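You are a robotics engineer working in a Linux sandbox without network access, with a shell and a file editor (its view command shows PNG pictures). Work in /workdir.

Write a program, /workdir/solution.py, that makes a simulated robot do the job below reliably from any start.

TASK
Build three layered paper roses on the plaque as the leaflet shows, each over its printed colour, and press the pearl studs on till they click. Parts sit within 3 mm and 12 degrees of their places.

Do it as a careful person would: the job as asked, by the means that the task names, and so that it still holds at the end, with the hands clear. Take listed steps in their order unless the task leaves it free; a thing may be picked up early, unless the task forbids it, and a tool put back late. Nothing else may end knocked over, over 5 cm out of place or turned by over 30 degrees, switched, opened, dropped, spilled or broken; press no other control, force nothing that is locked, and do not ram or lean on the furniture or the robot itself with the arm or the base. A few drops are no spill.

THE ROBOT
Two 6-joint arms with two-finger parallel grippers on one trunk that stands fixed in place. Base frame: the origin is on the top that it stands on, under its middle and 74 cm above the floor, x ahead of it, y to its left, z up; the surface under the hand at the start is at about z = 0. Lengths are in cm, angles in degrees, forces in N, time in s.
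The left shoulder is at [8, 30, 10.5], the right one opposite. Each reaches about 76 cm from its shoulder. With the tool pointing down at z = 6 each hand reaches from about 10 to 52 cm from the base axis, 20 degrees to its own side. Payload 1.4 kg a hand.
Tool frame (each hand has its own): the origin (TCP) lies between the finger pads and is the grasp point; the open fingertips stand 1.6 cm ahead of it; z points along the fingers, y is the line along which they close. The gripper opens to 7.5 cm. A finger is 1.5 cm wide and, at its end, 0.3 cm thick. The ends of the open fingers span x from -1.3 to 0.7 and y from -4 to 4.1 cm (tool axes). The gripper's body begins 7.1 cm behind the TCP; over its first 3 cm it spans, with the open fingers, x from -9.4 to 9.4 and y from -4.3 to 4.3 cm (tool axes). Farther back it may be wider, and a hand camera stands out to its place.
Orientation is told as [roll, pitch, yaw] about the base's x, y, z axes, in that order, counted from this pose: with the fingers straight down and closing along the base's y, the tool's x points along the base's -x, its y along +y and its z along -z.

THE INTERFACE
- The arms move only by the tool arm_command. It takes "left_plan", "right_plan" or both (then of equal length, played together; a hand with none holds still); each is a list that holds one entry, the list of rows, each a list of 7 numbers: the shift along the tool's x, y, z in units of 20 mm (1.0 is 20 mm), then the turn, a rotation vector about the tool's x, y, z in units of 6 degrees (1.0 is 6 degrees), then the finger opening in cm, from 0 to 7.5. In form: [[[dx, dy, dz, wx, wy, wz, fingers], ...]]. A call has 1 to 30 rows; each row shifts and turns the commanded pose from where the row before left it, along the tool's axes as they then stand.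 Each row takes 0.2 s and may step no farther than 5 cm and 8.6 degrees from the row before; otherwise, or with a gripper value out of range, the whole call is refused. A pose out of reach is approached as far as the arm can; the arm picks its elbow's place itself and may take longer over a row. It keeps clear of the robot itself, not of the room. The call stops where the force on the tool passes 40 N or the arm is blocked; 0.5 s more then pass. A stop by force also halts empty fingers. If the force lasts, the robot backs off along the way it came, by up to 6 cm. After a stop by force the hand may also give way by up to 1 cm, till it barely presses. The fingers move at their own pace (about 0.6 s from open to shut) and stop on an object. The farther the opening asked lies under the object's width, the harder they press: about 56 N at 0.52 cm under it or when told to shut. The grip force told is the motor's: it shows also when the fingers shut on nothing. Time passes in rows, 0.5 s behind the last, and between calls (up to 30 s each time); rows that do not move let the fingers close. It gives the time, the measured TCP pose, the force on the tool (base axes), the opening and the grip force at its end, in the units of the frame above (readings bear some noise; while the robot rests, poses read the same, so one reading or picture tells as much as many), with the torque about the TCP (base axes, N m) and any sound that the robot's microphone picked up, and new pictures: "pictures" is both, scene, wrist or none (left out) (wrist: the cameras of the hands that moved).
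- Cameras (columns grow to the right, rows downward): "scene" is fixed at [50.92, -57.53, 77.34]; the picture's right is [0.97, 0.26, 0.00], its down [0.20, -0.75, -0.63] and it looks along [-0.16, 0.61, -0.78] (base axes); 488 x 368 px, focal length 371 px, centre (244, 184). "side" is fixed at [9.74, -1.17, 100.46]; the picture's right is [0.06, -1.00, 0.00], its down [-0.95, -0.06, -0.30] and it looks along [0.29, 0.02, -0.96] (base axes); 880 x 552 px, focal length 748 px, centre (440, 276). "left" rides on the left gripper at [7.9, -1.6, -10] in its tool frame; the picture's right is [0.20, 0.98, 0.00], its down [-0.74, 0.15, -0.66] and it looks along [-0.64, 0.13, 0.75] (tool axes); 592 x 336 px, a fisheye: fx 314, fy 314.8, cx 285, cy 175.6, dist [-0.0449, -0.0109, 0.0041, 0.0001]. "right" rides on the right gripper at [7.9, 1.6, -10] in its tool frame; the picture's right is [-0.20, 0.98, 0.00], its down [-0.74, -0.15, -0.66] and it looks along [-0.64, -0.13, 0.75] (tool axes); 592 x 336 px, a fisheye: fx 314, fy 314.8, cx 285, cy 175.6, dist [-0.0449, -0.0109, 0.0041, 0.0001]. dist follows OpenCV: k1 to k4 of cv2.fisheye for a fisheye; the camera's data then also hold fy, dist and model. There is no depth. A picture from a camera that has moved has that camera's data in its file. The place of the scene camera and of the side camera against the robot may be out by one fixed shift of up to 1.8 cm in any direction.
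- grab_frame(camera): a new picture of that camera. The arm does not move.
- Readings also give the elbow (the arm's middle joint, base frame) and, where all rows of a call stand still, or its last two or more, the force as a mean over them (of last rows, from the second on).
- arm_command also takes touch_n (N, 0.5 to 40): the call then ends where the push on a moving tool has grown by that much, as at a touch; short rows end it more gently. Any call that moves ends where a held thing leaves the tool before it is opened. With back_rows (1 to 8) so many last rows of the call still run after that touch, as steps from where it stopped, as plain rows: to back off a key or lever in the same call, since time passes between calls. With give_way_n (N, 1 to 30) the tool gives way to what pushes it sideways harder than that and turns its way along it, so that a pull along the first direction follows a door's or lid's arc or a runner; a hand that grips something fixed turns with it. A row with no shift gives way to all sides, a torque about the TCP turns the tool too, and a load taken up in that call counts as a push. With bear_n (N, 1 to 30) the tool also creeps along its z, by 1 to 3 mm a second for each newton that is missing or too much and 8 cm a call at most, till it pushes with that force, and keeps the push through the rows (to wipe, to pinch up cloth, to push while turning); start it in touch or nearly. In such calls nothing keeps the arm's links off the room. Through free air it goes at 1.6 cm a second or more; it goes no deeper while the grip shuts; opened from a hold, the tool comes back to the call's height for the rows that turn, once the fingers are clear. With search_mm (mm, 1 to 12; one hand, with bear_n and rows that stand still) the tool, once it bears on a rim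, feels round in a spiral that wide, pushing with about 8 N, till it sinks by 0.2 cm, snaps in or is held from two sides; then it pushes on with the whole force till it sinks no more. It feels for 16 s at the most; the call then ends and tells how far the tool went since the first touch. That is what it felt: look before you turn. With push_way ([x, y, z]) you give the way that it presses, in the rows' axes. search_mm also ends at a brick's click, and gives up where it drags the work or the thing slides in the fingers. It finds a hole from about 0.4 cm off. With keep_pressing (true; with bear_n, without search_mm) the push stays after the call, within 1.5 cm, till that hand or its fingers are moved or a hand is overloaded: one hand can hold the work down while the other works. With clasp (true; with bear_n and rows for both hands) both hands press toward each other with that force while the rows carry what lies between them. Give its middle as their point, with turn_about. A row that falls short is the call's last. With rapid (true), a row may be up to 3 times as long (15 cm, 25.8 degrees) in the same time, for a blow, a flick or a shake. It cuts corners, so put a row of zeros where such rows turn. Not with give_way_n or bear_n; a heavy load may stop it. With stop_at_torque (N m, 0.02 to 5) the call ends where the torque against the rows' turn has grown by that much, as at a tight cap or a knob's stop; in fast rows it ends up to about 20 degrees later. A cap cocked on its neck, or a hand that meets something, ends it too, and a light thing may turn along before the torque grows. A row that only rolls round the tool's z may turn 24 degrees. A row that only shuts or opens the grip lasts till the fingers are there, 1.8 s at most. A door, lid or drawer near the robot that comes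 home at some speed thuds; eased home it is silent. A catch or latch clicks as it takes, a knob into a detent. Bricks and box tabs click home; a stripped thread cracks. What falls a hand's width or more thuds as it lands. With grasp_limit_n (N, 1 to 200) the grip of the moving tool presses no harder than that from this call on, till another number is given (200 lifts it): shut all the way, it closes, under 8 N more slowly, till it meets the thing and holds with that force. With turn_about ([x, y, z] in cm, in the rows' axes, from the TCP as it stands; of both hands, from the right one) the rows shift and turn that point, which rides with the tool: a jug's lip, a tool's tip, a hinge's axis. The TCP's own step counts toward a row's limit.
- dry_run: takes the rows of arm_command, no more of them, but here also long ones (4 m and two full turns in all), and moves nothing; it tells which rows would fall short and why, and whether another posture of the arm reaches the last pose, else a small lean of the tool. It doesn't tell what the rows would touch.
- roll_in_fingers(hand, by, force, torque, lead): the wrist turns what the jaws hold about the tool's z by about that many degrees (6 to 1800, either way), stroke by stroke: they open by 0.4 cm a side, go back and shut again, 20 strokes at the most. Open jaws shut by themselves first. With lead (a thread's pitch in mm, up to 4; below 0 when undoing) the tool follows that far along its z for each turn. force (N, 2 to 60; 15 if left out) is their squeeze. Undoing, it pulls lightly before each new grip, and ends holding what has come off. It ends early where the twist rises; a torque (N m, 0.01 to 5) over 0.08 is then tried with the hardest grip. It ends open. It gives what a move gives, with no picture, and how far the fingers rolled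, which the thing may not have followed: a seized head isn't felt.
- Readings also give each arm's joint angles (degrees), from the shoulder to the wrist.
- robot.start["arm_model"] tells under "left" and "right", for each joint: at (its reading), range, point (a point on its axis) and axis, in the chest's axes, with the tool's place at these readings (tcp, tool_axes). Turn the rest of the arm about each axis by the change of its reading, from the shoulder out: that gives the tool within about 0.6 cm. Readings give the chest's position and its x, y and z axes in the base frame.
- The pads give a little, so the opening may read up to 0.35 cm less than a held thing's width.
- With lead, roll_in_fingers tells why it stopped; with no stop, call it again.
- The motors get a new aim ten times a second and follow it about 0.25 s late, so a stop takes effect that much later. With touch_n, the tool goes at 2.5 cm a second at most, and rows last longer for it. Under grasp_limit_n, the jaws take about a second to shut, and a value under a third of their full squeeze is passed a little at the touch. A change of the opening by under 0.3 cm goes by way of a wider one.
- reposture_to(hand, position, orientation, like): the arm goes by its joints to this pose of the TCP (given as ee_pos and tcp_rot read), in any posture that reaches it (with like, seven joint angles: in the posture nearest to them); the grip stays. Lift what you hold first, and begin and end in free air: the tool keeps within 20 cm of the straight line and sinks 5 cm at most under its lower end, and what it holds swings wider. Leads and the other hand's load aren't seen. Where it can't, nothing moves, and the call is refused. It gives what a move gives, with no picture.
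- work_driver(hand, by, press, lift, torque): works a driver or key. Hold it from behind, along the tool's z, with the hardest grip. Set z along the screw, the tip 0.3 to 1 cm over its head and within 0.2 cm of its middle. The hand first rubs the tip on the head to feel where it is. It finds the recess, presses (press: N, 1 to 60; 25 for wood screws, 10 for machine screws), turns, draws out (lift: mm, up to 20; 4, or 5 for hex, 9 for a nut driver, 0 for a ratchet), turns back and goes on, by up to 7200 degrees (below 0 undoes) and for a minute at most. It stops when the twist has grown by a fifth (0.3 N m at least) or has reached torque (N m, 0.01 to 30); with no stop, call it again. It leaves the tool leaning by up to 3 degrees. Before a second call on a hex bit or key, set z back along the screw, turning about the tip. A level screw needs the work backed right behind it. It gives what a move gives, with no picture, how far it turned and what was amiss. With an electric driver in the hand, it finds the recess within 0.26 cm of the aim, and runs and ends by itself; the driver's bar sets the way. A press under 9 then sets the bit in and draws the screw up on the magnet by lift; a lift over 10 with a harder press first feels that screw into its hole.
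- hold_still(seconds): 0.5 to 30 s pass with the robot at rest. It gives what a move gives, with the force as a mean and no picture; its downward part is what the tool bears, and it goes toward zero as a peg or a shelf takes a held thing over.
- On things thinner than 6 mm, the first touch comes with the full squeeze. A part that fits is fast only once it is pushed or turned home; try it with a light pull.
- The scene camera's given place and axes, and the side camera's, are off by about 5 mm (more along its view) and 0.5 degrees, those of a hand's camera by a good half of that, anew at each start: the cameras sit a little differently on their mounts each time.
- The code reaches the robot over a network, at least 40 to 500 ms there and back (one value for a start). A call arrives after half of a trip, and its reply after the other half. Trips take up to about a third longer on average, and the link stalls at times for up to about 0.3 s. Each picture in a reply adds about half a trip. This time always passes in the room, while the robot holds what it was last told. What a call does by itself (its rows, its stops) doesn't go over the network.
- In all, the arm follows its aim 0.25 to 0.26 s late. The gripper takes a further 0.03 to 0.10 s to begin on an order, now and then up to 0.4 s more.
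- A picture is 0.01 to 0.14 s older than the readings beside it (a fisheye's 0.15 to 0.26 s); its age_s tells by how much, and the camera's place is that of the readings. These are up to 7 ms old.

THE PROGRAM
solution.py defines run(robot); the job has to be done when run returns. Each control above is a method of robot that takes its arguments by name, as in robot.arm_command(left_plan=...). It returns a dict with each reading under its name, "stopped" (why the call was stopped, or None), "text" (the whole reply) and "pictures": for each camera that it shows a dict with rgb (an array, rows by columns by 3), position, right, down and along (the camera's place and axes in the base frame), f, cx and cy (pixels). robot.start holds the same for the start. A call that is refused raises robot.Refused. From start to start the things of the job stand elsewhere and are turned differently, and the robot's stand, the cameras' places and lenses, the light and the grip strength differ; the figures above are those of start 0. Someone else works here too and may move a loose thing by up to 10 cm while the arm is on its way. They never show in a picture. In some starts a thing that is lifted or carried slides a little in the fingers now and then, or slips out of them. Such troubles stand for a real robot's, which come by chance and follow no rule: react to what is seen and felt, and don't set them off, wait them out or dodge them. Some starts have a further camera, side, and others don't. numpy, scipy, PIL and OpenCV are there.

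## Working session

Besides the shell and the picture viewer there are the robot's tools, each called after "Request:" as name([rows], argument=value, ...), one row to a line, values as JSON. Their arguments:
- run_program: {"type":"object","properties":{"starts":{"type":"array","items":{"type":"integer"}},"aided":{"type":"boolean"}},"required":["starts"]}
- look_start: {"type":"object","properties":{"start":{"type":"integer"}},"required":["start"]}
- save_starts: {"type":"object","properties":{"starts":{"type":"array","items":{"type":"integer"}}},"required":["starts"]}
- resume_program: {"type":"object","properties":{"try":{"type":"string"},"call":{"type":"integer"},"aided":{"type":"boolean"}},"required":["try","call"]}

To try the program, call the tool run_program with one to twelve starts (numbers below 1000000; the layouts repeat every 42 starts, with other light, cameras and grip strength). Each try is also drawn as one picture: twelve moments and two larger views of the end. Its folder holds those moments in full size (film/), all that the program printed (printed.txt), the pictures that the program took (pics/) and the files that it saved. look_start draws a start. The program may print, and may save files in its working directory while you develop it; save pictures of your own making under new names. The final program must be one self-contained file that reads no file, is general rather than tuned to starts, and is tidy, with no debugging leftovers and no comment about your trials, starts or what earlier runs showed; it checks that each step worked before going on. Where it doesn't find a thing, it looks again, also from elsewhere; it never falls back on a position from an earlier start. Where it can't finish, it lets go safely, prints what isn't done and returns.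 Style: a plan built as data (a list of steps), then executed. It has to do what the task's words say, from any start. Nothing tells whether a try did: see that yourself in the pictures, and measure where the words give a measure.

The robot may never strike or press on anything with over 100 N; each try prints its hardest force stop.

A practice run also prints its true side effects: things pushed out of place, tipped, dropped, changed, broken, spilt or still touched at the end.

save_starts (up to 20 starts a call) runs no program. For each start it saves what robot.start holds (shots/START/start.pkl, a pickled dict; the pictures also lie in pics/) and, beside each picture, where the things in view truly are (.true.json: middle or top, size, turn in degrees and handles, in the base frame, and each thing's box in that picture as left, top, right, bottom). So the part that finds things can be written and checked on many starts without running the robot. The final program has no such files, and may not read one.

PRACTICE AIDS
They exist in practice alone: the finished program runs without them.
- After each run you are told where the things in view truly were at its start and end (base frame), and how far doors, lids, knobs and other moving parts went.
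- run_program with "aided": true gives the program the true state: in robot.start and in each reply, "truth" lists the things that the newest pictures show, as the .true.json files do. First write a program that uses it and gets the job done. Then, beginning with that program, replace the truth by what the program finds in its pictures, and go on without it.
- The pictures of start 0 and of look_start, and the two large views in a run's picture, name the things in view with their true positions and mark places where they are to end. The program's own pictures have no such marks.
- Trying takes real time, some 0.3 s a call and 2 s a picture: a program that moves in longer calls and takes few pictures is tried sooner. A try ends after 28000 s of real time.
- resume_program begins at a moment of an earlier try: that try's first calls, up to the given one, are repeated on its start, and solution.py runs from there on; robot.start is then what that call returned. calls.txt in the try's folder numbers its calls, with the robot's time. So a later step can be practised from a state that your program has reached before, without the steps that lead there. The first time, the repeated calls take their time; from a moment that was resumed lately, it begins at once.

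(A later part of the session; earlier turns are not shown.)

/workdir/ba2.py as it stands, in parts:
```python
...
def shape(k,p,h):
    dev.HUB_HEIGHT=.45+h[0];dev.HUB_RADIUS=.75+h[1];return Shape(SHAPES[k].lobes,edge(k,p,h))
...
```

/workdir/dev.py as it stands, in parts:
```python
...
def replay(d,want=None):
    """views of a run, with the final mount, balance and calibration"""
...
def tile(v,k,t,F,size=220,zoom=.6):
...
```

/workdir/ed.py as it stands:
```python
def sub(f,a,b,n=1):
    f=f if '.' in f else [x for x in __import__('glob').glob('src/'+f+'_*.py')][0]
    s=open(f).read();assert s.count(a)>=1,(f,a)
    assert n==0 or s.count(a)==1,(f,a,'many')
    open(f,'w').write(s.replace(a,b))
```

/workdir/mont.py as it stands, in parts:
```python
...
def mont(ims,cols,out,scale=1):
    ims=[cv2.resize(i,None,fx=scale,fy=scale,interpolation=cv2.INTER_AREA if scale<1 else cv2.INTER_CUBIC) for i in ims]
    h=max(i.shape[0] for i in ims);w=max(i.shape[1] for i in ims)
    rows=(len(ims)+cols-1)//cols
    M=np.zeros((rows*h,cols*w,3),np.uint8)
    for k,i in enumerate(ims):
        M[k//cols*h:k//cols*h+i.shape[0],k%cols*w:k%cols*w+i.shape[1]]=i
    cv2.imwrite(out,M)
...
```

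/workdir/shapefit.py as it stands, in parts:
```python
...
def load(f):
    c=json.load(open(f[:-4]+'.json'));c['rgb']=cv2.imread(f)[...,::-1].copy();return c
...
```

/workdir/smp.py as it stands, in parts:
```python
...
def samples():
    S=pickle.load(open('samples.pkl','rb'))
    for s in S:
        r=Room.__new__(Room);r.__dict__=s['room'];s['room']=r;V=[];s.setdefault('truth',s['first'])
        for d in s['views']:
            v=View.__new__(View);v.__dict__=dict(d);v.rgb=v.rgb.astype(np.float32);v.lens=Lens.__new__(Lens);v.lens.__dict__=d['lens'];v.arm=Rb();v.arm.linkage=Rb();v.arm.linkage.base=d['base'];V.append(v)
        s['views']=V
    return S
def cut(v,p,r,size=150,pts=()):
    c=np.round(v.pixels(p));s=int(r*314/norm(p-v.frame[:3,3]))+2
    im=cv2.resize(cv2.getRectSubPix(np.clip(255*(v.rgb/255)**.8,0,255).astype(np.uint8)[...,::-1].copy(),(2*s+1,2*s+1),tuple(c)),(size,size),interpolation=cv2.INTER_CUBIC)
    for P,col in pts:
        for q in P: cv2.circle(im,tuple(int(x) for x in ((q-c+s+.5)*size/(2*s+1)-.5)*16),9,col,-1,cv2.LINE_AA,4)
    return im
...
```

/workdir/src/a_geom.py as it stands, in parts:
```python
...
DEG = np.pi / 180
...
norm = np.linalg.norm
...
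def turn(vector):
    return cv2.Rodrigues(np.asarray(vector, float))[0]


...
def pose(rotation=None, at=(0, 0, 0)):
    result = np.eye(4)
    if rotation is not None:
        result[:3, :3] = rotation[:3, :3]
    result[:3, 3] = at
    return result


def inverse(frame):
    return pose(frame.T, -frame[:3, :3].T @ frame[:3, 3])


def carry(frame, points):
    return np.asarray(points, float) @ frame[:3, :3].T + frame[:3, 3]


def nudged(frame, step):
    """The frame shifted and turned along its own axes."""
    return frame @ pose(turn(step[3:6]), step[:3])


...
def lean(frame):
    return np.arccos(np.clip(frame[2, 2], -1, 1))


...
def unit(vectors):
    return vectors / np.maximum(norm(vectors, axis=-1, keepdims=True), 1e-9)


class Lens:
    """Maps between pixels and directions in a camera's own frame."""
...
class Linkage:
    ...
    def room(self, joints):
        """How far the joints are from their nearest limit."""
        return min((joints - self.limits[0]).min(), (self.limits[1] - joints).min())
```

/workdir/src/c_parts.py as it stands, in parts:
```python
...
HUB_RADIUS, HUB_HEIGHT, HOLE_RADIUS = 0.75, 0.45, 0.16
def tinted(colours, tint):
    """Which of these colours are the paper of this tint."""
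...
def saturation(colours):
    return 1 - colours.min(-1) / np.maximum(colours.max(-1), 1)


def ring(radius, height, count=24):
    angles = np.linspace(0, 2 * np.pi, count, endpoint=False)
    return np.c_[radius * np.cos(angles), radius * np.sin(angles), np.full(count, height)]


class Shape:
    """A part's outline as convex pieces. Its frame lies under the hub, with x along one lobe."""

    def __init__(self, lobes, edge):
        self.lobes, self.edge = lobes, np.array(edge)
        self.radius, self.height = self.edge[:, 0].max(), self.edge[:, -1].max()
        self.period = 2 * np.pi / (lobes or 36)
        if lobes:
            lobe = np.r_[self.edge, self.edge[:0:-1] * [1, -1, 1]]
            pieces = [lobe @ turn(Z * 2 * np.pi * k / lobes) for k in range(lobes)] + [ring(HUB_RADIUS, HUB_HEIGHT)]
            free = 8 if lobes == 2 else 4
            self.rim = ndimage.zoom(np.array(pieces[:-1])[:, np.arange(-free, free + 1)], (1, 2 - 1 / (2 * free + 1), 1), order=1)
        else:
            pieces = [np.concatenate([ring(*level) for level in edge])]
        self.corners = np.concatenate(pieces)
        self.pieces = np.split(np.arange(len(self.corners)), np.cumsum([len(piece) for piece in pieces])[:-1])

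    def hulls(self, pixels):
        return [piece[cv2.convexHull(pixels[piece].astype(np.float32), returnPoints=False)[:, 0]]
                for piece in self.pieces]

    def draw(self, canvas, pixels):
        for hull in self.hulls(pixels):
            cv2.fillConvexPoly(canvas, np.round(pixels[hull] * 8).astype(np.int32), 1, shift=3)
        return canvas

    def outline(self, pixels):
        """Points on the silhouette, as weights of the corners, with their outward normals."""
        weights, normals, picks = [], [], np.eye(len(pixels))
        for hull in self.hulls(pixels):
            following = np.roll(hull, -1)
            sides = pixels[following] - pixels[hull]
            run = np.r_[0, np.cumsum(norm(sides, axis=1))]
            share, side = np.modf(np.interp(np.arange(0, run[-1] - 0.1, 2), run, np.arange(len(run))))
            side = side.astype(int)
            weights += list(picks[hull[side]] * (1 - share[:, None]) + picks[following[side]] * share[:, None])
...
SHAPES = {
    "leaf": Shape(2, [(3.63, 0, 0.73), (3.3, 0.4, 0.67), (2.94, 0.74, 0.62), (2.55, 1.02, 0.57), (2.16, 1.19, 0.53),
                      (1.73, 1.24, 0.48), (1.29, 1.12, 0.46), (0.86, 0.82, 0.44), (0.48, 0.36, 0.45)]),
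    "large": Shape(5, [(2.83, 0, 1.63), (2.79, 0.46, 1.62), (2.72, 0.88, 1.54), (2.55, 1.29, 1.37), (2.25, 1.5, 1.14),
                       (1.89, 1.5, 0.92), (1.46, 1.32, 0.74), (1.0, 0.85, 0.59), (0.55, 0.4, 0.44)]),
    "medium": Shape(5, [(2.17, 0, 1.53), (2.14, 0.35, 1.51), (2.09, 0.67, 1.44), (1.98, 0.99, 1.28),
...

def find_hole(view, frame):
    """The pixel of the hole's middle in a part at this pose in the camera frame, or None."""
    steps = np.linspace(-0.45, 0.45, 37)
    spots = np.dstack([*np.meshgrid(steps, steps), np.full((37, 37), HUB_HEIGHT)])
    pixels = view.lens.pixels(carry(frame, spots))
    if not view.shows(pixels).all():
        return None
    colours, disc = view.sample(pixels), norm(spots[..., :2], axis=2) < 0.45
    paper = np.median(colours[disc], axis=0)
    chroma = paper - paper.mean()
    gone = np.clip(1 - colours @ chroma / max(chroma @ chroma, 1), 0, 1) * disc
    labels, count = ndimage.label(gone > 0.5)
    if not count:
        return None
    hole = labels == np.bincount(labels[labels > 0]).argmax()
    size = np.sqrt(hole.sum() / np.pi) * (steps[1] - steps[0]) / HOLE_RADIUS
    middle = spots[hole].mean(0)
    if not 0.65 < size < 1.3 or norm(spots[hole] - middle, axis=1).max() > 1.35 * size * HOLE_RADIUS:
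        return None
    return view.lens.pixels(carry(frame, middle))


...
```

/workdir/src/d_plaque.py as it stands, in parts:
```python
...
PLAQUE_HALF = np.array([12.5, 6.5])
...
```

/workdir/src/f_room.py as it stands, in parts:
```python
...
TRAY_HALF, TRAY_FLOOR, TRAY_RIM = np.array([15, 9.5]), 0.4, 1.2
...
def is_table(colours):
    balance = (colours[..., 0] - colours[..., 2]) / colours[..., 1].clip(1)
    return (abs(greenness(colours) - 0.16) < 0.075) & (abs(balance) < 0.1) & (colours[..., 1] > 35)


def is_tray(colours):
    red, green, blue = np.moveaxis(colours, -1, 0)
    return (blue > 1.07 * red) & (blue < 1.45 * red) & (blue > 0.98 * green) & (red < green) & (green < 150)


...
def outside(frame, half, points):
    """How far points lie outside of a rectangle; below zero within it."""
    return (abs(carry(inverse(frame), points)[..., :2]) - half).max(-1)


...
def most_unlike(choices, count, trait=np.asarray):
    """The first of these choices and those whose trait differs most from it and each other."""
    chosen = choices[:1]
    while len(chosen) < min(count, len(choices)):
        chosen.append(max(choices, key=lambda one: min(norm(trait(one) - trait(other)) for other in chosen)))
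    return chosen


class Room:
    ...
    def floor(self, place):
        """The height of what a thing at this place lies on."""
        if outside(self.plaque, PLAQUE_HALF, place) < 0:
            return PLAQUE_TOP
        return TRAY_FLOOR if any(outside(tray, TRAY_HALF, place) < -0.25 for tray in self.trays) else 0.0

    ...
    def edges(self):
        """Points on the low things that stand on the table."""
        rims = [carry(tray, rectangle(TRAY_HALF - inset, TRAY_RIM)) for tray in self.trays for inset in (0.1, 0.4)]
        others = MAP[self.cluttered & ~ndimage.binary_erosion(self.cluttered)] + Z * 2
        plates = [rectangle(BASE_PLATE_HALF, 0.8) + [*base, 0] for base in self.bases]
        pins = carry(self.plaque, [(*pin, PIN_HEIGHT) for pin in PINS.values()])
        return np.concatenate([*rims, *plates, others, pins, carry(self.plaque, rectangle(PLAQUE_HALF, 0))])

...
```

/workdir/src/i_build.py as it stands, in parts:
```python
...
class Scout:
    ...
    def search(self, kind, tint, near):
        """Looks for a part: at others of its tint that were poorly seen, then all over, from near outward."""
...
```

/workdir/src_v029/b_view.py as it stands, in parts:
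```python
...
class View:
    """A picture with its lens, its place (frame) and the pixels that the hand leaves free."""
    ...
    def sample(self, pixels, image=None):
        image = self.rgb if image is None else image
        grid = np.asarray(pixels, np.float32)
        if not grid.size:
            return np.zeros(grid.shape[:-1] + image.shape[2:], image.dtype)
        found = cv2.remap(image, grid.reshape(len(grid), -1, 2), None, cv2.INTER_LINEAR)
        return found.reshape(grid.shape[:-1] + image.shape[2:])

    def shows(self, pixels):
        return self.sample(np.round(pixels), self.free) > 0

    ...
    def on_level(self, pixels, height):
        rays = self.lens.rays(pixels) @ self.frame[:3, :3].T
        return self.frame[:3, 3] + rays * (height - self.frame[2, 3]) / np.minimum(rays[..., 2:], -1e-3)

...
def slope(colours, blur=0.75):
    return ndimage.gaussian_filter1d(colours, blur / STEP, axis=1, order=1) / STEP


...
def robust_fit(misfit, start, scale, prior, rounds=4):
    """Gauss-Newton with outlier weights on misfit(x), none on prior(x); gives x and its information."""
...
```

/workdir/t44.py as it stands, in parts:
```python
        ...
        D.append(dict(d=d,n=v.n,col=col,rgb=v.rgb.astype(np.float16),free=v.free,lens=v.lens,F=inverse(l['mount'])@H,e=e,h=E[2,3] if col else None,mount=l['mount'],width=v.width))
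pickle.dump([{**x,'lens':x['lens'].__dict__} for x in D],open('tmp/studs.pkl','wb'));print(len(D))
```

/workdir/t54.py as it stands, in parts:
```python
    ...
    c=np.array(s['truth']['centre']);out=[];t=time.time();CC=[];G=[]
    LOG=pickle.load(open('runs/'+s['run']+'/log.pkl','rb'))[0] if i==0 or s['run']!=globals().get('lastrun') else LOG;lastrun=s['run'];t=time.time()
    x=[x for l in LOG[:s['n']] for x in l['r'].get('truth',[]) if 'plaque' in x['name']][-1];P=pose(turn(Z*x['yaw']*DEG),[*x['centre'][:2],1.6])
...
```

View /workdir/tmp/m.png

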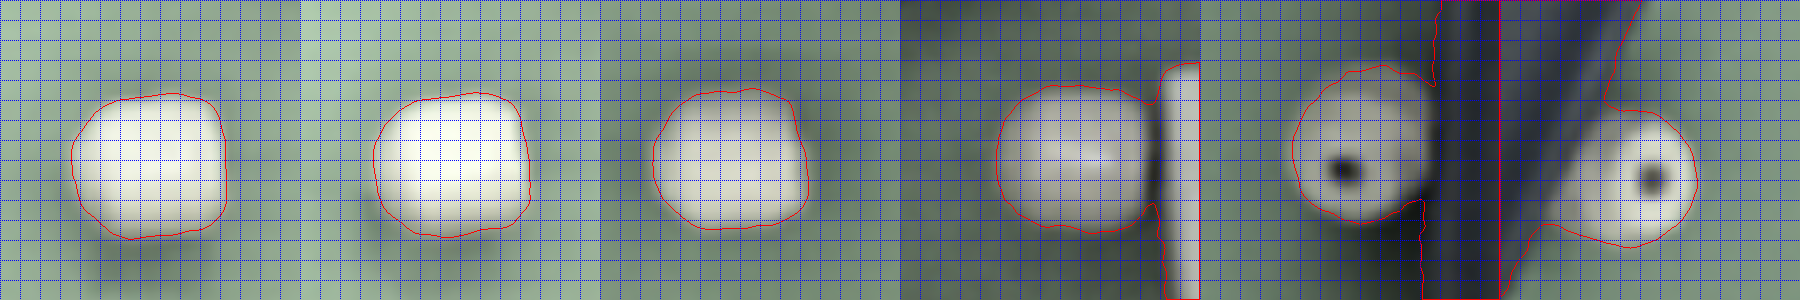

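```bash
cd /workdir && cat t42.py && cat > src/gg_fallen.py <<'E'


# ---------------------------------------------------------------- finding parts that have fallen

def poses(rotations, places):
    frames = np.tile(np.eye(4), (max(len(rotations), len(places)), 1, 1))
    frames[:, :3, :3], frames[:, :3, 3] = rotations, places
    return frames


def shifted(frame, shifts):
    return poses([np.eye(3)], shifts) @ frame


def carry_all(frames, points):
    return points @ frames[:, :3, :3].swapaxes(1, 2) + frames[:, None, :3, 3]


def attitudes(shape):
    """Rotations that turn a shape every way, about ten degrees apart."""
    spins = np.arange(0, shape.period - 0.01, 12 * DEG)
    return Rotation.from_euler("ZYZ", [(2.4 * k, np.arccos(1 - k / 200), spin)
                                       for k in range(401) for spin in spins]).as_matrix()


def outer_edge(shape, seen):
    """Points on the outer edge of a part at each of these poses in the camera frame, and its direction there."""
    if shape.lobes:
        ends = [carry_all(seen, points.reshape(-1, 3)) for points in (shape.rim[:, 1:], shape.rim[:, :-1])]
        return (ends[0] + ends[1]) / 2, ends[0] - ends[1]
    place, axis = seen[:, None, :3, 3], seen[:, None, :3, 2]
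    outward = unit(np.cross(place, ring(1, 0, 28)))
    along = (outward * axis).sum(2, keepdims=True)
    level = shape.edge[(np.dstack([np.sqrt(1.0001 - along ** 2), along]) @ shape.edge.T).argmax(2)]
    return place + level[..., :1] * unit(outward - along * axis) + level[..., 1:] * axis, np.cross(place, outward)


class Clues:
    """What a view shows of parts of one tint, in whatever way they lie: their colour, edges and holes."""

    def __init__(self, view, tint):
        self.view, blurred = view, cv2.GaussianBlur(view.rgb, (0, 0), 0.8)
        light = np.log(blurred + 10)
        down, right = np.gradient(light - 0.5 * light.mean(2, keepdims=True) * (tint == "pearl"), axis=(0, 1))
        self.edges = np.dstack([(a * b).sum(2) for a, b in ((right, right), (right, 2 * down), (down, down))])
        self.paper = tinted(blurred, tint).astype(np.float32)
        self.pale = (saturation(blurred) < 0.3) * (1 - self.paper * (tint != "pearl"))
        around = [np.roll(light, np.round(step[:2]).astype(int), (0, 1)) for step in ring(4.5, 0, 12)]
        spots = np.sort([norm(light - other, axis=2) for other in around], axis=0)[1]
        on_hub = np.maximum(cv2.blur(self.paper, (11, 11)), cv2.blur(self.pale, (11, 11))) > 0.6
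        self.holes = np.tanh(spots / 0.4) * on_hub * view.free * (cv2.blur(self.paper, (41, 41)) > 0.15)

    def support(self, shape, frames, blur=0.1):
        """How well the view bears out a part at each of these poses, from 0 to 1."""
        def mean(image, points, hidden):
            pixels = view.lens.pixels(carry_all(seen, points))
            return np.where(view.shows(pixels), view.sample(pixels, image), hidden).mean(1)

        view, seen = self.view, inverse(self.view.frame) @ frames
        points, tangents = outer_edge(shape, seen)
        rim = view.lens.pixels(points)
        x, y = np.moveaxis(unit(np.cross(points, tangents)[..., :2]), -1, 0)
        xx, xy, yy = np.moveaxis(view.sample(rim, cv2.GaussianBlur(self.edges, (0, 0), blur)), -1, 0)
        across = np.maximum(x * x * xx + x * y * xy + y * y * yy, 0)
        strength = np.tanh(np.sqrt(across) / 0.05)
        if not shape.lobes:
            strength = (across / (view.sample(rim, cv2.dilate(self.edges[..., 0] + self.edges[..., 2], np.ones((3, 3)))) + 0.008 ** 2)) ** POW
        edge = np.where(view.shows(rim), strength * (across / (xx + yy + 1e-9)) ** 2, 0.35).mean(1)
        facing = -(seen[:, :3, 2] * unit(seen[:, :3, 3])).sum(1)
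        hub = Z * HUB_HEIGHT * (facing[:, None, None] > 0)
        face = np.where(facing > 0, *(mean(image, hub + ring(0.45, 0, 6), 0.6) for image in (self.paper, self.pale)))
        hole = np.where((abs(facing) if shape.lobes else -facing) > 0.5, mean(self.holes, hub, 0.6) * face, 0.4)
        return (0.8 * edge + 0.2 * hole) * mean(self.paper, shape.inside, 0.85)

    def guesses(self, shape):
        """Rough poses of a part: the likeliest for each spot that looks like a hole, or for a stud like a ball."""
        def peaks(image):
            found = np.argwhere((image == cv2.dilate(image, np.ones((9, 9)))) & (image > 0.25))
            return found[np.argsort(-image[tuple(found.T)])[:14], ::-1]

        view, turns, found = self.view, attitudes(shape), []
        if not shape.lobes:
            pixels = np.argwhere((self.paper * view.free)[::2, ::2])[:32000] * 2
            balls = np.zeros_like(self.paper)
            balls[tuple(pixels.T)] = self.support(shape, shifted(np.eye(4), view.on_level(pixels[:, ::-1], 2) - shape.middle), 0.8)
        for pixel in peaks(self.holes if shape.lobes else balls):
            facing = turns[:, :, 2] @ unit(view.frame[:3, 3] - view.on_level(pixel, 0))
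            anchor = turns[:, :, 2] * (HUB_HEIGHT * (facing[:, None] > 0) if shape.lobes else shape.middle[2])
            frames = np.concatenate([poses(turns, view.on_level(pixel, height) - anchor)[abs(facing) > 0.5 * bool(shape.lobes)]
                                     for height in np.arange(0, 4.6, 0.9)])
            found += most_unlike(list(frames[np.argsort(-self.support(shape, frames, 0.8))[:25]]), 5)
        return np.array(found)


def best_pose(clues, shape, frames):
    """Improves these poses by trial; gives the best one's support by all these clues, and that pose."""
    chance = np.random.default_rng(0)
    for size in np.geomspace(1, 0.1, 14):
        steps = chance.normal(size=(80, 6)) * np.repeat([0.1, 0.07], 3) * np.linspace(0, 1.5 * size, 80)[:, None]
        turns = Rotation.from_rotvec(steps[:, 3:])
        tried = frames[:, None] @ poses(turns.as_matrix(), steps[:, :3] + shape.middle - turns.apply(shape.middle))
        support = np.mean([one.support(shape, tried.reshape(-1, 4, 4), size) for one in clues], 0).reshape(len(frames), -1)
        order = np.argsort(-support.max(1))[:max(4, len(frames) * 2 // 3)]
        frames = tried[order, support.argmax(1)[order]]
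    return support.max(), frames[0]
POW=1
E
python - <<'E'
from ed import sub
sub('c','''            self.rim = ndimage.zoom(np.array(pieces[:-1])[:, np.arange(-free, free + 1)], (1, 2 - 1 / (2 * free + 1), 1), order=1)
''','''            self.rim = ndimage.zoom(np.array(pieces[:-1])[:, np.arange(-free, free + 1)], (1, 1.93, 1), order=1)
            self.inside = (0.7 * self.rim[:, ::4] + 0.15 * self.rim.mean(1, keepdims=True)).reshape(-1, 3) + 0.05 * Z
''')
sub('c','''            pieces = [np.concatenate([ring(*level) for level in edge])]
''','''            pieces = [np.concatenate([ring(*level) for level in edge])]
            self.inside = self.middle + 0.45 * np.r_[np.eye(3), -np.eye(3)[:2]]
''')
sub('c','''        self.period = 2 * np.pi / (lobes or 36)
''','''        self.period, self.middle = 2 * np.pi / (lobes or 36), Z * self.height / 2
''')
sub('c','[(0.5, 0), (0.7, 0.25), (0.7, 1.03), (0.57, 1.25), (0.32, 1.47)]','[(0.53, 0), (0.66, 0.2), (0.7, 0.45), (0.68, 0.85), (0.53, 1.17), (0.25, 1.42)]')
E
cat > t57.py <<'E'
from smp import *
import dev
np.set_printoptions(precision=2,floatmode='fixed',sign=' ')
T=[];dev.POW=float(sys.argv[1])
for i,s in enumerate(samples()):
    k=s['kind'];sh=SHAPES[k]
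    if k!='stud' or i==13: continue
    c=np.array(s['truth']['centre']);out=[];t=time.time();tab=0;R=attitudes(sh)
    for j,v in enumerate(s['views'][:4]):
        C=Clues(v,s['tint']);G=C.guesses(sh);d=norm(v.pixels(carry_all(G,sh.middle[None])[:,0])-v.pixels(c),axis=1)
        o=best_pose([C],sh,G[d>18])[0]
        if not (d<18).any(): out.append('none');T.append(cut(v,c,1.6,130));continue
        sc,F=best_pose([C],sh,G[d<18])
        out.append('%.2f/%.2f %3d %4d'%(sc,o,lean(F)/DEG,np.arctan2(F[1,2],F[0,2])/DEG))
        m=v.on_level(v.pixels(carry(F,sh.middle)),c[2])
        if sc>.55: tab=tab+np.max([C.support(sh,poses(R,m+v.frame[:3,:2]@d-R@sh.middle)) for d in itertools.product(np.arange(-.12,.121,.03),repeat=2)],0)
        im=cut(v,c,1.6,130,pts=[(v.lens.pixels(outer_edge(sh,(inverse(v.frame)@F)[None])[0][0]),(255,0,0)),(v.pixels(F[None,:3,3]),(0,0,255))]);T.append(im)
        cv2.putText(im,'%d %.2f'%(i,sc),(2,12),0,.45,(0,0,255))
    T+=[T[-1]*0]*(-len(T)%4);F=R[np.argmax(tab)]
    print(i,s['truth']['tilt'],' ; '.join(out),'=> %d %d'%(lean(F)/DEG,np.arctan2(F[1,2],F[0,2])/DEG),'%.0fs'%(time.time()-t))
mont(T,12,'tmp/m.png')
E
rm -f tmp/m.png; python t57.py 1
```

```text
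import re,glob,sys,numpy as np
kind=sys.argv[1]
for pat in sys.argv[2:]:
  for d in sorted(glob.glob('runs/'+pat)):
    try: txt=open(d+'/trace.txt').read()
    except: continue
    out=[]
    for blk in txt.split('MOUNT ')[1:]:
        if not blk.startswith(kind): continue
        ch=None;z0=None;E=[]
        for l in blk.split('\n'):
            if 'choose' in l and 'tilt' in l:
                if E: break
                m=re.search(r'choose (\w+).*tilt (-?\d+).*?\[(.*?)\]',l);p=np.fromstring(m[3],sep=' ');ch=(int(m[2]),np.hypot(p[0]-6,p[1]-(30 if m[1]=='left' else -30)),p[2]);z0=None
            if 'held' in l and z0 is None and ' z ' in l: z0=float(re.search(r' z (-?[\d.]+)',l)[1])
            m=re.search(r'tip \[(.*?)\].*true \[(.*?)\]',l)
            if m:
                t,u=np.fromstring(m[1],sep=' '),np.fromstring(m[2],sep=' ')
                if abs(t[2])<1.6: E.append((t[2]+u[2],np.hypot(*u[:2])))
        if E: out.append('t%3d r%2.0f z%5.2f/%5.2f e%5.2f off%.2f'%(*ch,z0,np.mean(E,0)[0],E[-1][1]))
    print(d[5:],' | '.join(out))
0 151 0.72/0.67 169  -59 ; none ; 0.49/0.53  23  162 ; 0.63/0.60  41  138 => 28 60 6s
6 93 0.72/0.45  71 -152 ; 0.67/0.46  37   30 ; 0.70/0.53   5 -121 ; 0.60/0.43  34  -84 => 39 -154 5s
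12 75 0.61/0.43  23   85 ; none ; 0.47/0.41  22  174 ; none => 116 -82 5s
14 0 0.40/0.42  45   43 ; 0.44/0.45 100   27 ; 0.43/0.54   5 -140 ; 0.47/0.55  30  -58 => 0 0 6s
17 81 0.61/0.40  21 -130 ; 0.59/0.44  24  -87 => 30 -109 4s
18 0 none ; 0.49/0.43   7 -135 ; 0.44/0.43  16 -171 ; 0.47/0.66  12   32 => 0 0 5s
22 71 0.64/0.40   9  -21 ; 0.59/0.41  12  -27 ; 0.57/0.60  55   81 ; 0.60/0.49  49  -94 => 15 -117 7s
23 41 0.64/0.54  78 -104 ; none ; 0.43/0.62  72 -137 ; 0.65/0.61  10 -177 => 61 -98 5s
27 0 0.61/0.47  24 -110 => 97 117 1s
28 93 0.71/0.45 105  -32 ; 0.46/0.62  77  138 ; 0.63/0.46  32 -174 ; 0.54/0.44  38   70 => 45 -29 4s
```

```bash
cd /workdir && cat > t58.py <<'E'
from smp import *
np.set_printoptions(precision=2,floatmode='fixed',sign=' ')
sh=SHAPES['stud'];R=attitudes(sh);MODE=sys.argv[1]
def stud_misfits(view, middle):
    def st(colours):
        if MODE=='lin': return norm(slope(colours-colours.mean(2,keepdims=True)*[1.01,1.02,.97],1),axis=2)/.7
        change = norm(slope(colours / colours.mean(2, keepdims=True).clip(1), 1), axis=2) / 0.012
        if MODE=='chr': return change
        return np.hypot(change, slope(colours.mean(2)) / 5)
    sight=unit(middle-view.frame[:3,3]);out=unit(np.cross(sight,ring(1,0,48)@view.frame[:3,:3].T))
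    radii=None
    for reach in (4,2.5):
        px=view.pixels(middle+.74*out);per=view.pixels(middle+1.74*out)-px
        shift,found=view.search(px,unit(per),reach,st);radii=.74+shift/norm(per,axis=1)
        beyond=view.sample(view.pixels(middle+(radii[:,None]+.3)*out)[None])[0];found&=is_table(beyond)|is_tray(beyond)
        if found.sum()<20: return np.zeros(len(R))
        if reach==4:
            x,_=robust_fit(lambda x:(radii-.74-out@x)[found],np.zeros(3),.05,lambda x:x);middle=middle+x
    along=R[:,:,2]@out.T;extent=(np.dstack([np.sqrt(1.0001-along**2),along])@sh.edge.T).max(2)-along*sh.middle[2]
    model=(extent[:,None]/np.maximum(out@out.T,.01)).min(2);model=ndimage.gaussian_filter1d(model,1,axis=1,mode='wrap')
    B=np.c_[out@view.frame[:3,:2],np.ones(48)][found];res=(radii-model)[:,found];res-=res@np.linalg.pinv(B).T@B.T
    return np.log1p((res/.025)**2).sum(1)
def say(t):
    F=R[np.argmin(t)];far=R[:,:,2]@F[:,2]<.5
    return '%3d %4d (%.0f up%+.0f far%+.0f)'%(lean(F)/DEG,np.arctan2(F[1,2],F[0,2])/DEG,t.min(),t[0]-t.min(),t[far].min()-t.min())
for i,s in enumerate(samples()):
    if s['kind']!='stud' or i not in(0,6,17,28): continue
    c=np.array(s['truth']['centre']);tab=[stud_misfits(v,c) for v in s['views'][:4]]
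    print(i,s['truth']['tilt'],' ; '.join(map(say,tab)),'=>',say(sum(tab)))
if not os.path.exists('studs.pkl'):
    U=[]
    for d in sorted(glob.glob('runs/02[69]*')+glob.glob('runs/03[12]*')):
        if not os.path.exists(d+'/log.pkl'): continue
        LOG,s=pickle.load(open(d+'/log.pkl','rb'));ns=[i+1 for i,l in enumerate(LOG) if 'held' not in l and any(f[0]=='stud' for f in l.get('fits',[])) and l['width']<3.2][:8]
        for v in replay(d,lambda n:n in ns)[1]:
            for k,t,F in v.log['fits']:
                T=[x for x in v.truth if 'stud' in x['name'] and norm(carry(v.frame@F,Z*.7)-x['centre'])<1.5]
                if k=='stud' and T and norm(F[:3,3])<22: U.append((d[5:],v.n,T[0]['tilt'],carry(v.frame@F,Z*.72),dict(rgb=v.rgb.astype(np.float16),free=v.free,frame=v.frame,lens=v.lens.__dict__)))
    pickle.dump(U,open('studs.pkl','wb'))
out=[]
for r,n,t,m,d in pickle.load(open('studs.pkl','rb')):
    v=View.__new__(View);v.__dict__=dict(d);v.rgb=v.rgb.astype(np.float32);v.lens=Lens.__new__(Lens);v.lens.__dict__=d['lens']
    tb=stud_misfits(v,m);out.append('%s%.0f/%.0f'%('*'*(t>20),tb[0]-tb[R[:,2,2]<.5].min(),tb[0]))
print(' '.join(out))
E
for m in mix chr lin; do python t58.py $m; done
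```

```text
0 151  69 -123 (28 up+43 far+4) ; 139  163 (33 up+16 far+6) ; 146  -71 (43 up+22 far+1) ;  84  -88 (42 up+15 far+2) => 103  -97 (174 up+66 far+16)
6 93  77 -148 (22 up+38 far+19) ;  77 -148 (20 up+39 far+19) ;  76   21 (24 up+10 far+4) ;  80   61 (41 up+26 far+12) =>  77 -148 (138 up+83 far+49)
17 81   0    0 (0 up+0 far+0) ;   0    0 (0 up+0 far+0) =>   0    0 (0 up+0 far+0)
28 93  91  -27 (9 up+31 far+7) ; 152  138 (6 up+5 far+2) ;  75  -31 (22 up+37 far+6) ;  80  146 (18 up+19 far+0) =>  91  -27 (68 up+80 far+27)
1/2 -1/14 -0/11 -1/17 4/21 10/22 8/22 5/13 3/22 2/35 31/51 6/18 -0/15 4/25 1/19 2/34 0/14 -1/15 5/24 4/26 11/34 3/19 0/13 5/9 2/8 1/4 -1/24 2/18 0/14 5/28 2/15 -1/8 9/30 2/15 -0/12 2/17 1/27 0/23 2/22 3/18 -0/19 3/20 0/16 9/25 2/16 8/30 2/24 -0/23 9/30 4/23 -0/27 3/21 3/14 5/15 7/15 5/17 -0/29 10/46 1/12 -0/15 18/61 1/14 2/26 3/24 4/19 7/28 *13/50 *65/93 3/27 28/54 2/13 4/16 4/28 -1/21 2/26 -0/14 6/23 1/22 5/24 4/28 2/25 0/28 13/55 0/13 1/14 3/17 2/23 6/26 5/20 23/60 2/25 7/19 8/18 -0/21 1/25
0 151  69 -123 (20 up+31 far+1) ;  50  -41 (34 up+11 far+1) ; 107 -109 (49 up+21 far+6) ;  53  115 (29 up+24 far+0) =>  19 -149 (168 up+50 far+1)
6 93  93 -145 (14 up+34 far+20) ;  77 -148 (19 up+45 far+16) ; 151 -136 (16 up+13 far+1) ;  83 -140 (27 up+35 far+14) =>  93 -145 (85 up+118 far+77)
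17 81   0    0 (0 up+0 far+0) ;   0    0 (0 up+0 far+0) =>   0    0 (0 up+0 far+0)
28 93 129  -34 (20 up+15 far+1) ;   5  137 (9 up+1 far+0) ;  85  -35 (23 up+31 far+3) ;  86  154 (21 up+20 far+0) =>  91  -27 (85 up+53 far+8)
2/5 0/10 -0/15 -2/20 1/22 7/28 3/29 7/33 18/48 0/35 15/44 1/38 -2/29 1/29 12/55 2/46 15/42 2/29 16/54 0/27 0/45 -0/13 1/11 2/7 1/7 1/7 -1/32 5/35 0/13 1/23 -1/9 -1/7 6/30 -1/20 -0/14 1/26 -1/28 0/25 3/35 1/33 0/38 5/32 1/36 3/17 2/21 1/39 2/30 2/32 5/34 4/41 1/15 -0/12 0/12 2/19 3/15 0/13 -1/24 6/35 -1/21 0/23 17/53 -0/11 -1/16 -1/19 0/27 1/22 *44/97 *56/83 1/19 -0/14 -0/9 -1/15 11/50 -0/29 0/41 1/27 -2/22 2/20 1/36 -1/28 1/37 3/45 22/61 -2/13 1/9 2/22 -1/20 2/24 3/27 36/68 2/35 5/26 5/30 10/36 1/49
0 151  32   80 (32 up+21 far+0) ;  80  146 (22 up+7 far+0) ; 139  -59 (46 up+20 far+3) ;  84  -88 (28 up+24 far+8) =>  71 -103 (148 up+51 far+7)
6 93  93 -145 (17 up+34 far+20) ;  77 -148 (20 up+42 far+19) ;  93 -145 (23 up+10 far+2) ;  73 -136 (26 up+37 far+14) =>  93 -145 (95 up+115 far+74)
17 81   0    0 (0 up+0 far+0) ;   0    0 (0 up+0 far+0) =>   0    0 (0 up+0 far+0)
28 93 129  -34 (35 up+9 far+1) ;   5  137 (19 up+1 far+0) ; 132  -14 (31 up+18 far+1) ;  77  -10 (31 up+25 far+4) => 117  -29 (122 up+45 far+6)
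4/7 1/20 -1/20 1/33 2/34 3/37 1/49 2/45 17/77 5/59 4/44 13/71 15/57 5/59 7/69 2/45 4/44 3/40 0/44 0/38 5/52 1/34 0/36 4/20 2/8 -0/8 -1/46 8/38 7/45 0/40 6/53 8/49 3/33 8/44 4/19 1/37 3/46 -0/31 3/45 0/38 5/47 5/60 14/58 5/26 5/31 7/47 2/46 3/41 9/41 3/36 1/32 2/29 1/37 5/35 -1/29 8/44 0/36 5/36 5/37 2/32 12/71 6/36 3/38 6/50 0/53 1/50 *47/77 *31/47 1/27 4/30 -1/29 1/25 0/49 0/35 1/50 6/35 2/23 3/24 5/54 -2/42 15/47 1/43 12/69 0/35 5/42 3/30 4/37 13/59 5/44 21/60 6/50 10/59 23/67 0/39 6/43
```

```bash
cd /workdir && cat > src/gg_fallen.py <<'E'


# ---------------------------------------------------------------- finding parts that have fallen

def outer_edge(shape, seen):
    """Points on the outer edge of a part at each of these poses in the camera frame, and its direction there."""
    if shape.lobes:
        ends = [carry_all(seen, points.reshape(-1, 3)) for points in (shape.rim[:, 1:], shape.rim[:, :-1])]
        return (ends[0] + ends[1]) / 2, ends[0] - ends[1]
    middle = carry_all(seen, shape.middle[None])
    outward = unit(np.cross(middle, ring(1, 0)))
    return middle + 0.73 * outward, np.cross(middle, outward)


def peaks(image, most=14):
    """The pixels of an image's highest peaks."""
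    found = np.argwhere((image == cv2.dilate(image, np.ones((9, 9)))) & (image > 0.25))
    return found[np.argsort(-image[tuple(found.T)])[:most], ::-1]


class Clues:
    """What a view shows of a part, in whatever way it lies: its colour, its edges and its hole.

    others are the places of like parts that aren't meant.
    """

    def __init__(self, view, shape, tint, others):
        self.view, self.shape, self.others = view, shape, np.reshape(others, (-1, 3))
        blurred = cv2.GaussianBlur(view.rgb, (0, 0), 0.8)
        light = np.log(blurred + 10)
        down, right = np.gradient(light, axis=(0, 1))
        self.edges = np.dstack([(a * b).sum(2) for a, b in ((right, right), (right, 2 * down), (down, down))])
        self.paper = tinted(blurred, tint).astype(np.float32)
        self.pale = (saturation(blurred) < 0.3) * (1 - self.paper)
        around = [np.roll(light, np.round(step[:2]).astype(int), (0, 1)) for step in ring(4.5, 0, 12)]
        spots = np.sort([norm(light - other, axis=2) for other in around], axis=0)[1]
        on_hub = np.maximum(cv2.blur(self.paper, (11, 11)), cv2.blur(self.pale, (11, 11))) > 0.6
        self.holes = np.tanh(spots / 0.4) * on_hub * view.free * (cv2.blur(self.paper, (41, 41)) > 0.15)
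        self.guesses = [pose(), *(self.around_holes() if shape.lobes else self.balls())]
        self.best = best_pose([self], self.guesses)

    def support(self, frames, blur=0.1):
        """How well the view bears out the part at each of these poses, from 0 to 1."""
        def mean(image, points, hidden):
            pixels = view.lens.pixels(carry_all(seen, points))
            return np.where(view.shows(pixels), view.sample(pixels, image), hidden).mean(1)

        view, shape, seen = self.view, self.shape, inverse(self.view.frame) @ frames
        points, tangents = outer_edge(shape, seen)
        rim = view.lens.pixels(points)
        x, y = np.moveaxis(unit(np.cross(points, tangents)[..., :2]), -1, 0)
        xx, xy, yy = np.moveaxis(view.sample(rim, cv2.GaussianBlur(self.edges, (0, 0), blur)), -1, 0)
        across = np.maximum(x * x * xx + x * y * xy + y * y * yy, 0)
        strength = np.tanh(np.sqrt(across) / (0.05 if shape.lobes else 0.025)) * (across / (xx + yy + 1e-9)) ** 2
        support = np.where(view.shows(rim), strength, 0.35).mean(1)
        if shape.lobes:
            facing = -(seen[:, :3, 2] * unit(seen[:, :3, 3])).sum(1)
            hub = Z * HUB_HEIGHT * (facing[:, None, None] > 0)
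            face = np.where(facing > 0, *(mean(side, hub + ring(0.45, 0, 6), 0.6) for side in (self.paper, self.pale)))
            support = 0.8 * support + 0.2 * np.where(abs(facing) > 0.5, mean(self.holes, hub, 0.6) * face, 0.4)
        meant = (norm(np.asarray(frames)[:, None, :3, 3] - self.others, axis=2) > 1).all(1)
        return support * mean(self.paper, shape.inside, 0.85) * meant

    def around_holes(self):
        """The likeliest poses of a paper part for each spot that looks like a hole."""
        turns, found = attitudes(self.shape), []
        for pixel in peaks(self.holes):
            facing = turns[:, :, 2] @ unit(self.view.frame[:3, 3] - self.view.on_level(pixel, 0))
            holes = turns[:, :, 2] * HUB_HEIGHT * (facing[:, None] > 0)
            frames = np.concatenate([poses(turns, self.view.on_level(pixel, height) - holes)[abs(facing) > 0.5]
                                     for height in np.arange(0, 4.6, 0.9)])
            found += most_unlike(list(frames[np.argsort(-self.support(frames, 0.8))[:25]]), 5)
        return found

    def balls(self):
        """The poses of upright studs where pale, round things are."""
        def studs(pixels):
            return poses([np.eye(3)], self.view.on_level(np.r_[pixels, [(0, 0)]], 1.5) - self.shape.middle)

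        roundness, pixels = np.zeros_like(self.paper), np.argwhere((self.paper * self.view.free)[::2, ::2])[:32000] * 2
        roundness[tuple(pixels.T)] = self.support(studs(pixels[:, ::-1]), 0.8)[:-1]
        return studs(peaks(roundness))

    def at_heights(self, frame, heights):
        """A pose slid along the line of sight, so that the part's lowest point is at each of these heights."""
        sight = carry(frame, self.shape.middle) - self.view.frame[:3, 3]
        return poses([np.eye(3)], np.outer(heights - self.shape.bottom(frame), sight / sight[2])) @ frame


def best_pose(clues, frames):
    """Improves rough poses of a part by trial; gives the best one's support by all these clues, and that pose."""
    def support(tried, blur):
        return np.mean([one.support(tried.reshape(-1, 4, 4), blur) for one in clues], 0).reshape(tried.shape[:-2])

    shape, chance, frames = clues[0].shape, np.random.default_rng(0), np.array(frames)
    frames = frames[np.argsort(-support(frames, 1))[:50]]
    for size in np.geomspace(1, 0.1, 14):
        shifts, turns = chance.normal(size=(2, 80, 3)) * np.linspace(0, size, 80)[:, None]
        turns = Rotation.from_rotvec(0.1 * turns * bool(shape.lobes)).as_matrix()
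        tried = frames[:, None] @ poses(turns, 0.15 * shifts + shape.middle - turns @ shape.middle)
        supports = support(tried, size)
        order = np.argsort(-supports.max(1))[:max(4, len(frames) * 2 // 3)]
        frames = tried[order, supports.argmax(1)[order]]
    return supports.max(), frames[0]


def locate(clues, room):
    """A fallen part's pose, or None. Views that show the plaque fit together; the others have to do alone."""
    joined = [one for one in clues if one.view.plaque is not None]
    if len(joined) > 1:
        frames = [one.at_heights(frame, np.arange(0, 4.5, 0.25)) for one in joined for frame in [one.best[1], *one.guesses]]
        support, frame = best_pose(joined, np.concatenate(frames))
        DBG.append((support,np.array([one.support([frame])[0] for one in joined]),frame))
        if support > 0.52 and max(one.support([frame])[0] for one in joined) > 0.68:
            return frame
    one = max(clues, key=lambda one: one.best[0])
    support, frame = one.best
    frame = one.at_heights(frame, np.zeros(1))[0]
    if support > 0.74 and outside(room.plaque, PLAQUE_HALF, frame[:3, 3]) > 0:
        lowest = min(carry(frame, one.shape.solid), key=lambda point: point[2])
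        return one.at_heights(frame, np.minimum([room.floor(lowest)], TRAY_FLOOR))[0]
    return None
DBG=[]
E
python - <<'E'
from ed import sub
sub('a','''def nudged(frame, step):''','''def poses(rotations, places):
    frames = np.tile(np.eye(4), (max(len(rotations), len(places)), 1, 1))
    frames[:, :3, :3], frames[:, :3, 3] = rotations, places
    return frames


def carry_all(frames, points):
    return points @ frames[:, :3, :3].swapaxes(1, 2) + frames[:, None, :3, 3]


def nudged(frame, step):''')
s=open('src/c_parts.py').read()
a,b=s.index('class Shape:'),s.index('    def hulls')
s=s[:a]+'''class Shape:
    """A part's outline as convex pieces. Its frame lies under the hub, with x along one lobe.

    rim holds each lobe's free edge, inside some points well within the outline, and solid points all over the part.
    """

    def __init__(self, lobes, edge):
        self.lobes, self.edge = lobes, np.array(edge)
        self.radius, self.height = self.edge[:, 0].max(), self.edge[:, -1].max()
        self.period, self.middle = 2 * np.pi / (lobes or 36), Z * self.height / 2
        if lobes:
            lobe = np.r_[self.edge[:0:-1] * [1, -1, 1], self.edge]
            paper = np.array([lobe @ turn(Z * self.period * k) for k in range(lobes)])
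            pieces = [*paper, ring(HUB_RADIUS, HUB_HEIGHT)]
            covered = 0 if lobes == 2 else len(edge) - 5
            self.rim = ndimage.zoom(paper[:, covered:len(lobe) - covered], (1, 1.93, 1), order=1)
            self.inside = (0.7 * self.rim[:, ::4] + 0.15 * self.rim.mean(1, keepdims=True)).reshape(-1, 3) + 0.05 * Z
            self.solid = np.concatenate([*pieces, *paper * [1, 0.4, 1], ring(HUB_RADIUS, 0)])
        else:
            pieces = [np.concatenate([ring(*level) for level in edge])]
            self.inside, self.solid = self.middle + 0.45 * np.array([X, Y, Z, -X, -Y]), pieces[0]
        self.corners = np.concatenate(pieces)
        self.pieces = np.split(np.arange(len(self.corners)), np.cumsum([len(piece) for piece in pieces])[:-1])

    def bottom(self, frame):
        return carry(frame, self.solid)[:, 2].min()

'''+s[b:]
s=s.replace('''def find_hole(''','''def attitudes(shape):
    """Rotations that turn a shape every way, about ten degrees apart; the upright one first."""
    spins = np.arange(0, shape.period - 0.01, 12 * DEG)
    angles = [(2.4 * k, np.arccos(1 - k / 200), spin) for k in range(401) for spin in spins]
    return Rotation.from_euler("ZYZ", angles).as_matrix()


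def find_hole(''')
open('src/c_parts.py','w').write(s)
E
cat > t54.py <<'E'
from smp import *
np.set_printoptions(precision=2,floatmode='fixed',sign=' ')
T=[]
for i,s in enumerate(samples()):
    k=s['kind'];sh=SHAPES[k]
    if k[:2] not in sys.argv[1]: continue
    c=np.array(s['truth']['centre']);t=time.time();CC=[];P=s['room'].plaque;DBG.clear()
    for v in s['views'][:4]:
        if v.plaque is not None: v.frame=P@inverse(v.plaque)@v.frame
        CC.append(Clues(v,sh,s['tint'],[]))
    F=locate(CC,s['room'])
    print(i,k[:2],s['truth']['tilt'],F is not None and (round(lean(F)/DEG),np.round(carry(F,sh.middle)-c,1).tolist()),DBG and '%.2f %s %.1f'%(*DBG[0][:2],norm(carry(DBG[0][2],sh.middle)-c)),' '.join('%.2f%s'%(C.best[0],'*'*int(norm(C.view.pixels(carry(C.best[1],sh.middle))-C.view.pixels(c))>20)) for C in CC),'%.0fs'%(time.time()-t))
E
python t54.py st & python t54.py me,sm > tmp/o.txt; wait; cat tmp/o.txt
```

```text
0 st 151 (0, [0.0, -0.1, -0.1]) [] 0.96 0.84* 0.90* 0.92 1s
6 st 93 (0, [0.1, 0.3, 0.2]) 0.88 [ 0.90  0.92  0.82] 0.4 0.90 0.93 0.95 0.83 1s
12 st 75 (0, [0.0, -0.1, 0.2]) 0.53 [ 0.84  0.15  0.65  0.49] 0.2 0.89 0.84* 0.68 0.66 2s
13 st 83 (0, [15.7, 5.6, -2.5]) 0.54 [ 0.60  0.50  0.54  0.51] 7.1 0.82* 0.68* 0.76* 0.77* 2s
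14 st 0 (0, [-17.3, 9.7, 1.2]) 0.61 [ 0.44  0.78] 19.9 0.62 0.67 0.68* 0.80* 2s
17 st 81 (0, [-0.7, 0.3, 0.0]) [] 0.87 0.83 1s
18 st 0 (0, [-0.2, -0.5, 0.1]) 0.67 [ 0.73  0.61] 0.6 0.72 0.75* 0.64 0.79* 1s
22 st 71 (0, [0.1, 0.4, 0.1]) 0.79 [ 0.85  0.76  0.73  0.83] 0.4 0.88 0.87* 0.84* 0.86 2s
23 st 41 (0, [-0.7, 7.7, -0.3]) 0.76 [ 0.79  0.65  0.81  0.82] 7.7 0.85 0.85* 0.86* 0.93 2s
27 st 0 False [] 0.85 0s
28 st 93 (0, [-0.2, -0.1, 0.2]) 0.81 [ 0.94  0.63  0.89  0.77] 0.3 0.95 0.92* 0.90 0.82 2s
1 me 24 (22, [-0.0, 0.3, -0.0]) 0.63 [ 0.73  0.39  0.77] 0.3 0.76 0.55* 0.81 0.81 14s
2 me 0 (1, [0.1, 0.2, -0.1]) 0.83 [ 0.78  0.85  0.86] 0.2 0.82 0.87 0.83 0.87 11s
3 sm 16 (16, [0.0, 0.3, -0.1]) 0.77 [ 0.84  0.70] 0.3 0.83 0.75* 0.53* 0.61* 11s
4 sm 56 (57, [0.1, 0.2, -0.0]) 0.80 [ 0.72  0.88  0.81] 0.2 0.74 0.90 0.64 0.85* 13s
5 sm 35 (36, [0.1, 0.2, -0.0]) 0.74 [ 0.84  0.74  0.65] 0.3 0.88 0.78 0.79 0.70 12s
7 me 28 (29, [0.1, -0.1, -0.0]) 0.80 [ 0.82  0.76  0.83  0.80] 0.1 0.85 0.79 0.87 0.83 13s
8 me 22 (23, [0.1, -0.0, -0.1]) 0.78 [ 0.86  0.69  0.76  0.82] 0.2 0.88 0.61* 0.79 0.84 12s
9 sm 36 (34, [0.0, -0.1, -0.0]) 0.78 [ 0.72  0.82  0.73  0.85] 0.1 0.79 0.87 0.74 0.87 12s
10 sm 16 (16, [0.1, -0.1, -0.0]) 0.75 [ 0.62  0.76  0.88] 0.1 0.90 0.67* 0.77 0.88 15s
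11 sm 22 (21, [0.1, -0.0, -0.2]) 0.73 [ 0.72  0.73] 0.2 0.75 0.74 8s
15 sm 17 (16, [0.0, -0.4, -0.2]) 0.90 [ 0.89  0.90] 0.4 0.89 0.91 0.84 0.91 13s
16 sm 48 (51, [-0.3, -0.3, -0.1]) 0.69 [ 0.69  0.78  0.60] 0.5 0.61* 0.68* 0.83 0.66 13s
19 me 39 (37, [-0.0, 0.2, -0.2]) 0.67 [ 0.68  0.64  0.64  0.71] 0.3 0.75 0.72* 0.65 0.65* 15s
20 me 34 (35, [-0.1, 0.3, 0.0]) 0.69 [ 0.85  0.74  0.53  0.63] 0.3 0.87 0.77* 0.70* 0.81* 13s
21 me 29 (29, [-0.1, 0.3, -0.1]) 0.62 [ 0.81  0.17  0.89] 0.3 0.82 0.33* 0.70* 0.91 11s
24 sm 15 (13, [-0.1, -0.1, -0.0]) 0.81 [ 0.83  0.76  0.83] 0.2 0.85 0.66 0.84 0.82 13s
25 sm 13 (11, [-0.1, -0.1, -0.1]) 0.75 [ 0.67  0.83] 0.2 0.89 0.82 0.71 0.84 12s
26 sm 28 (27, [-0.1, -0.0, -0.1]) 0.87 [ 0.86  0.84  0.92] 0.2 0.86 0.76 0.85 0.93 13s
```

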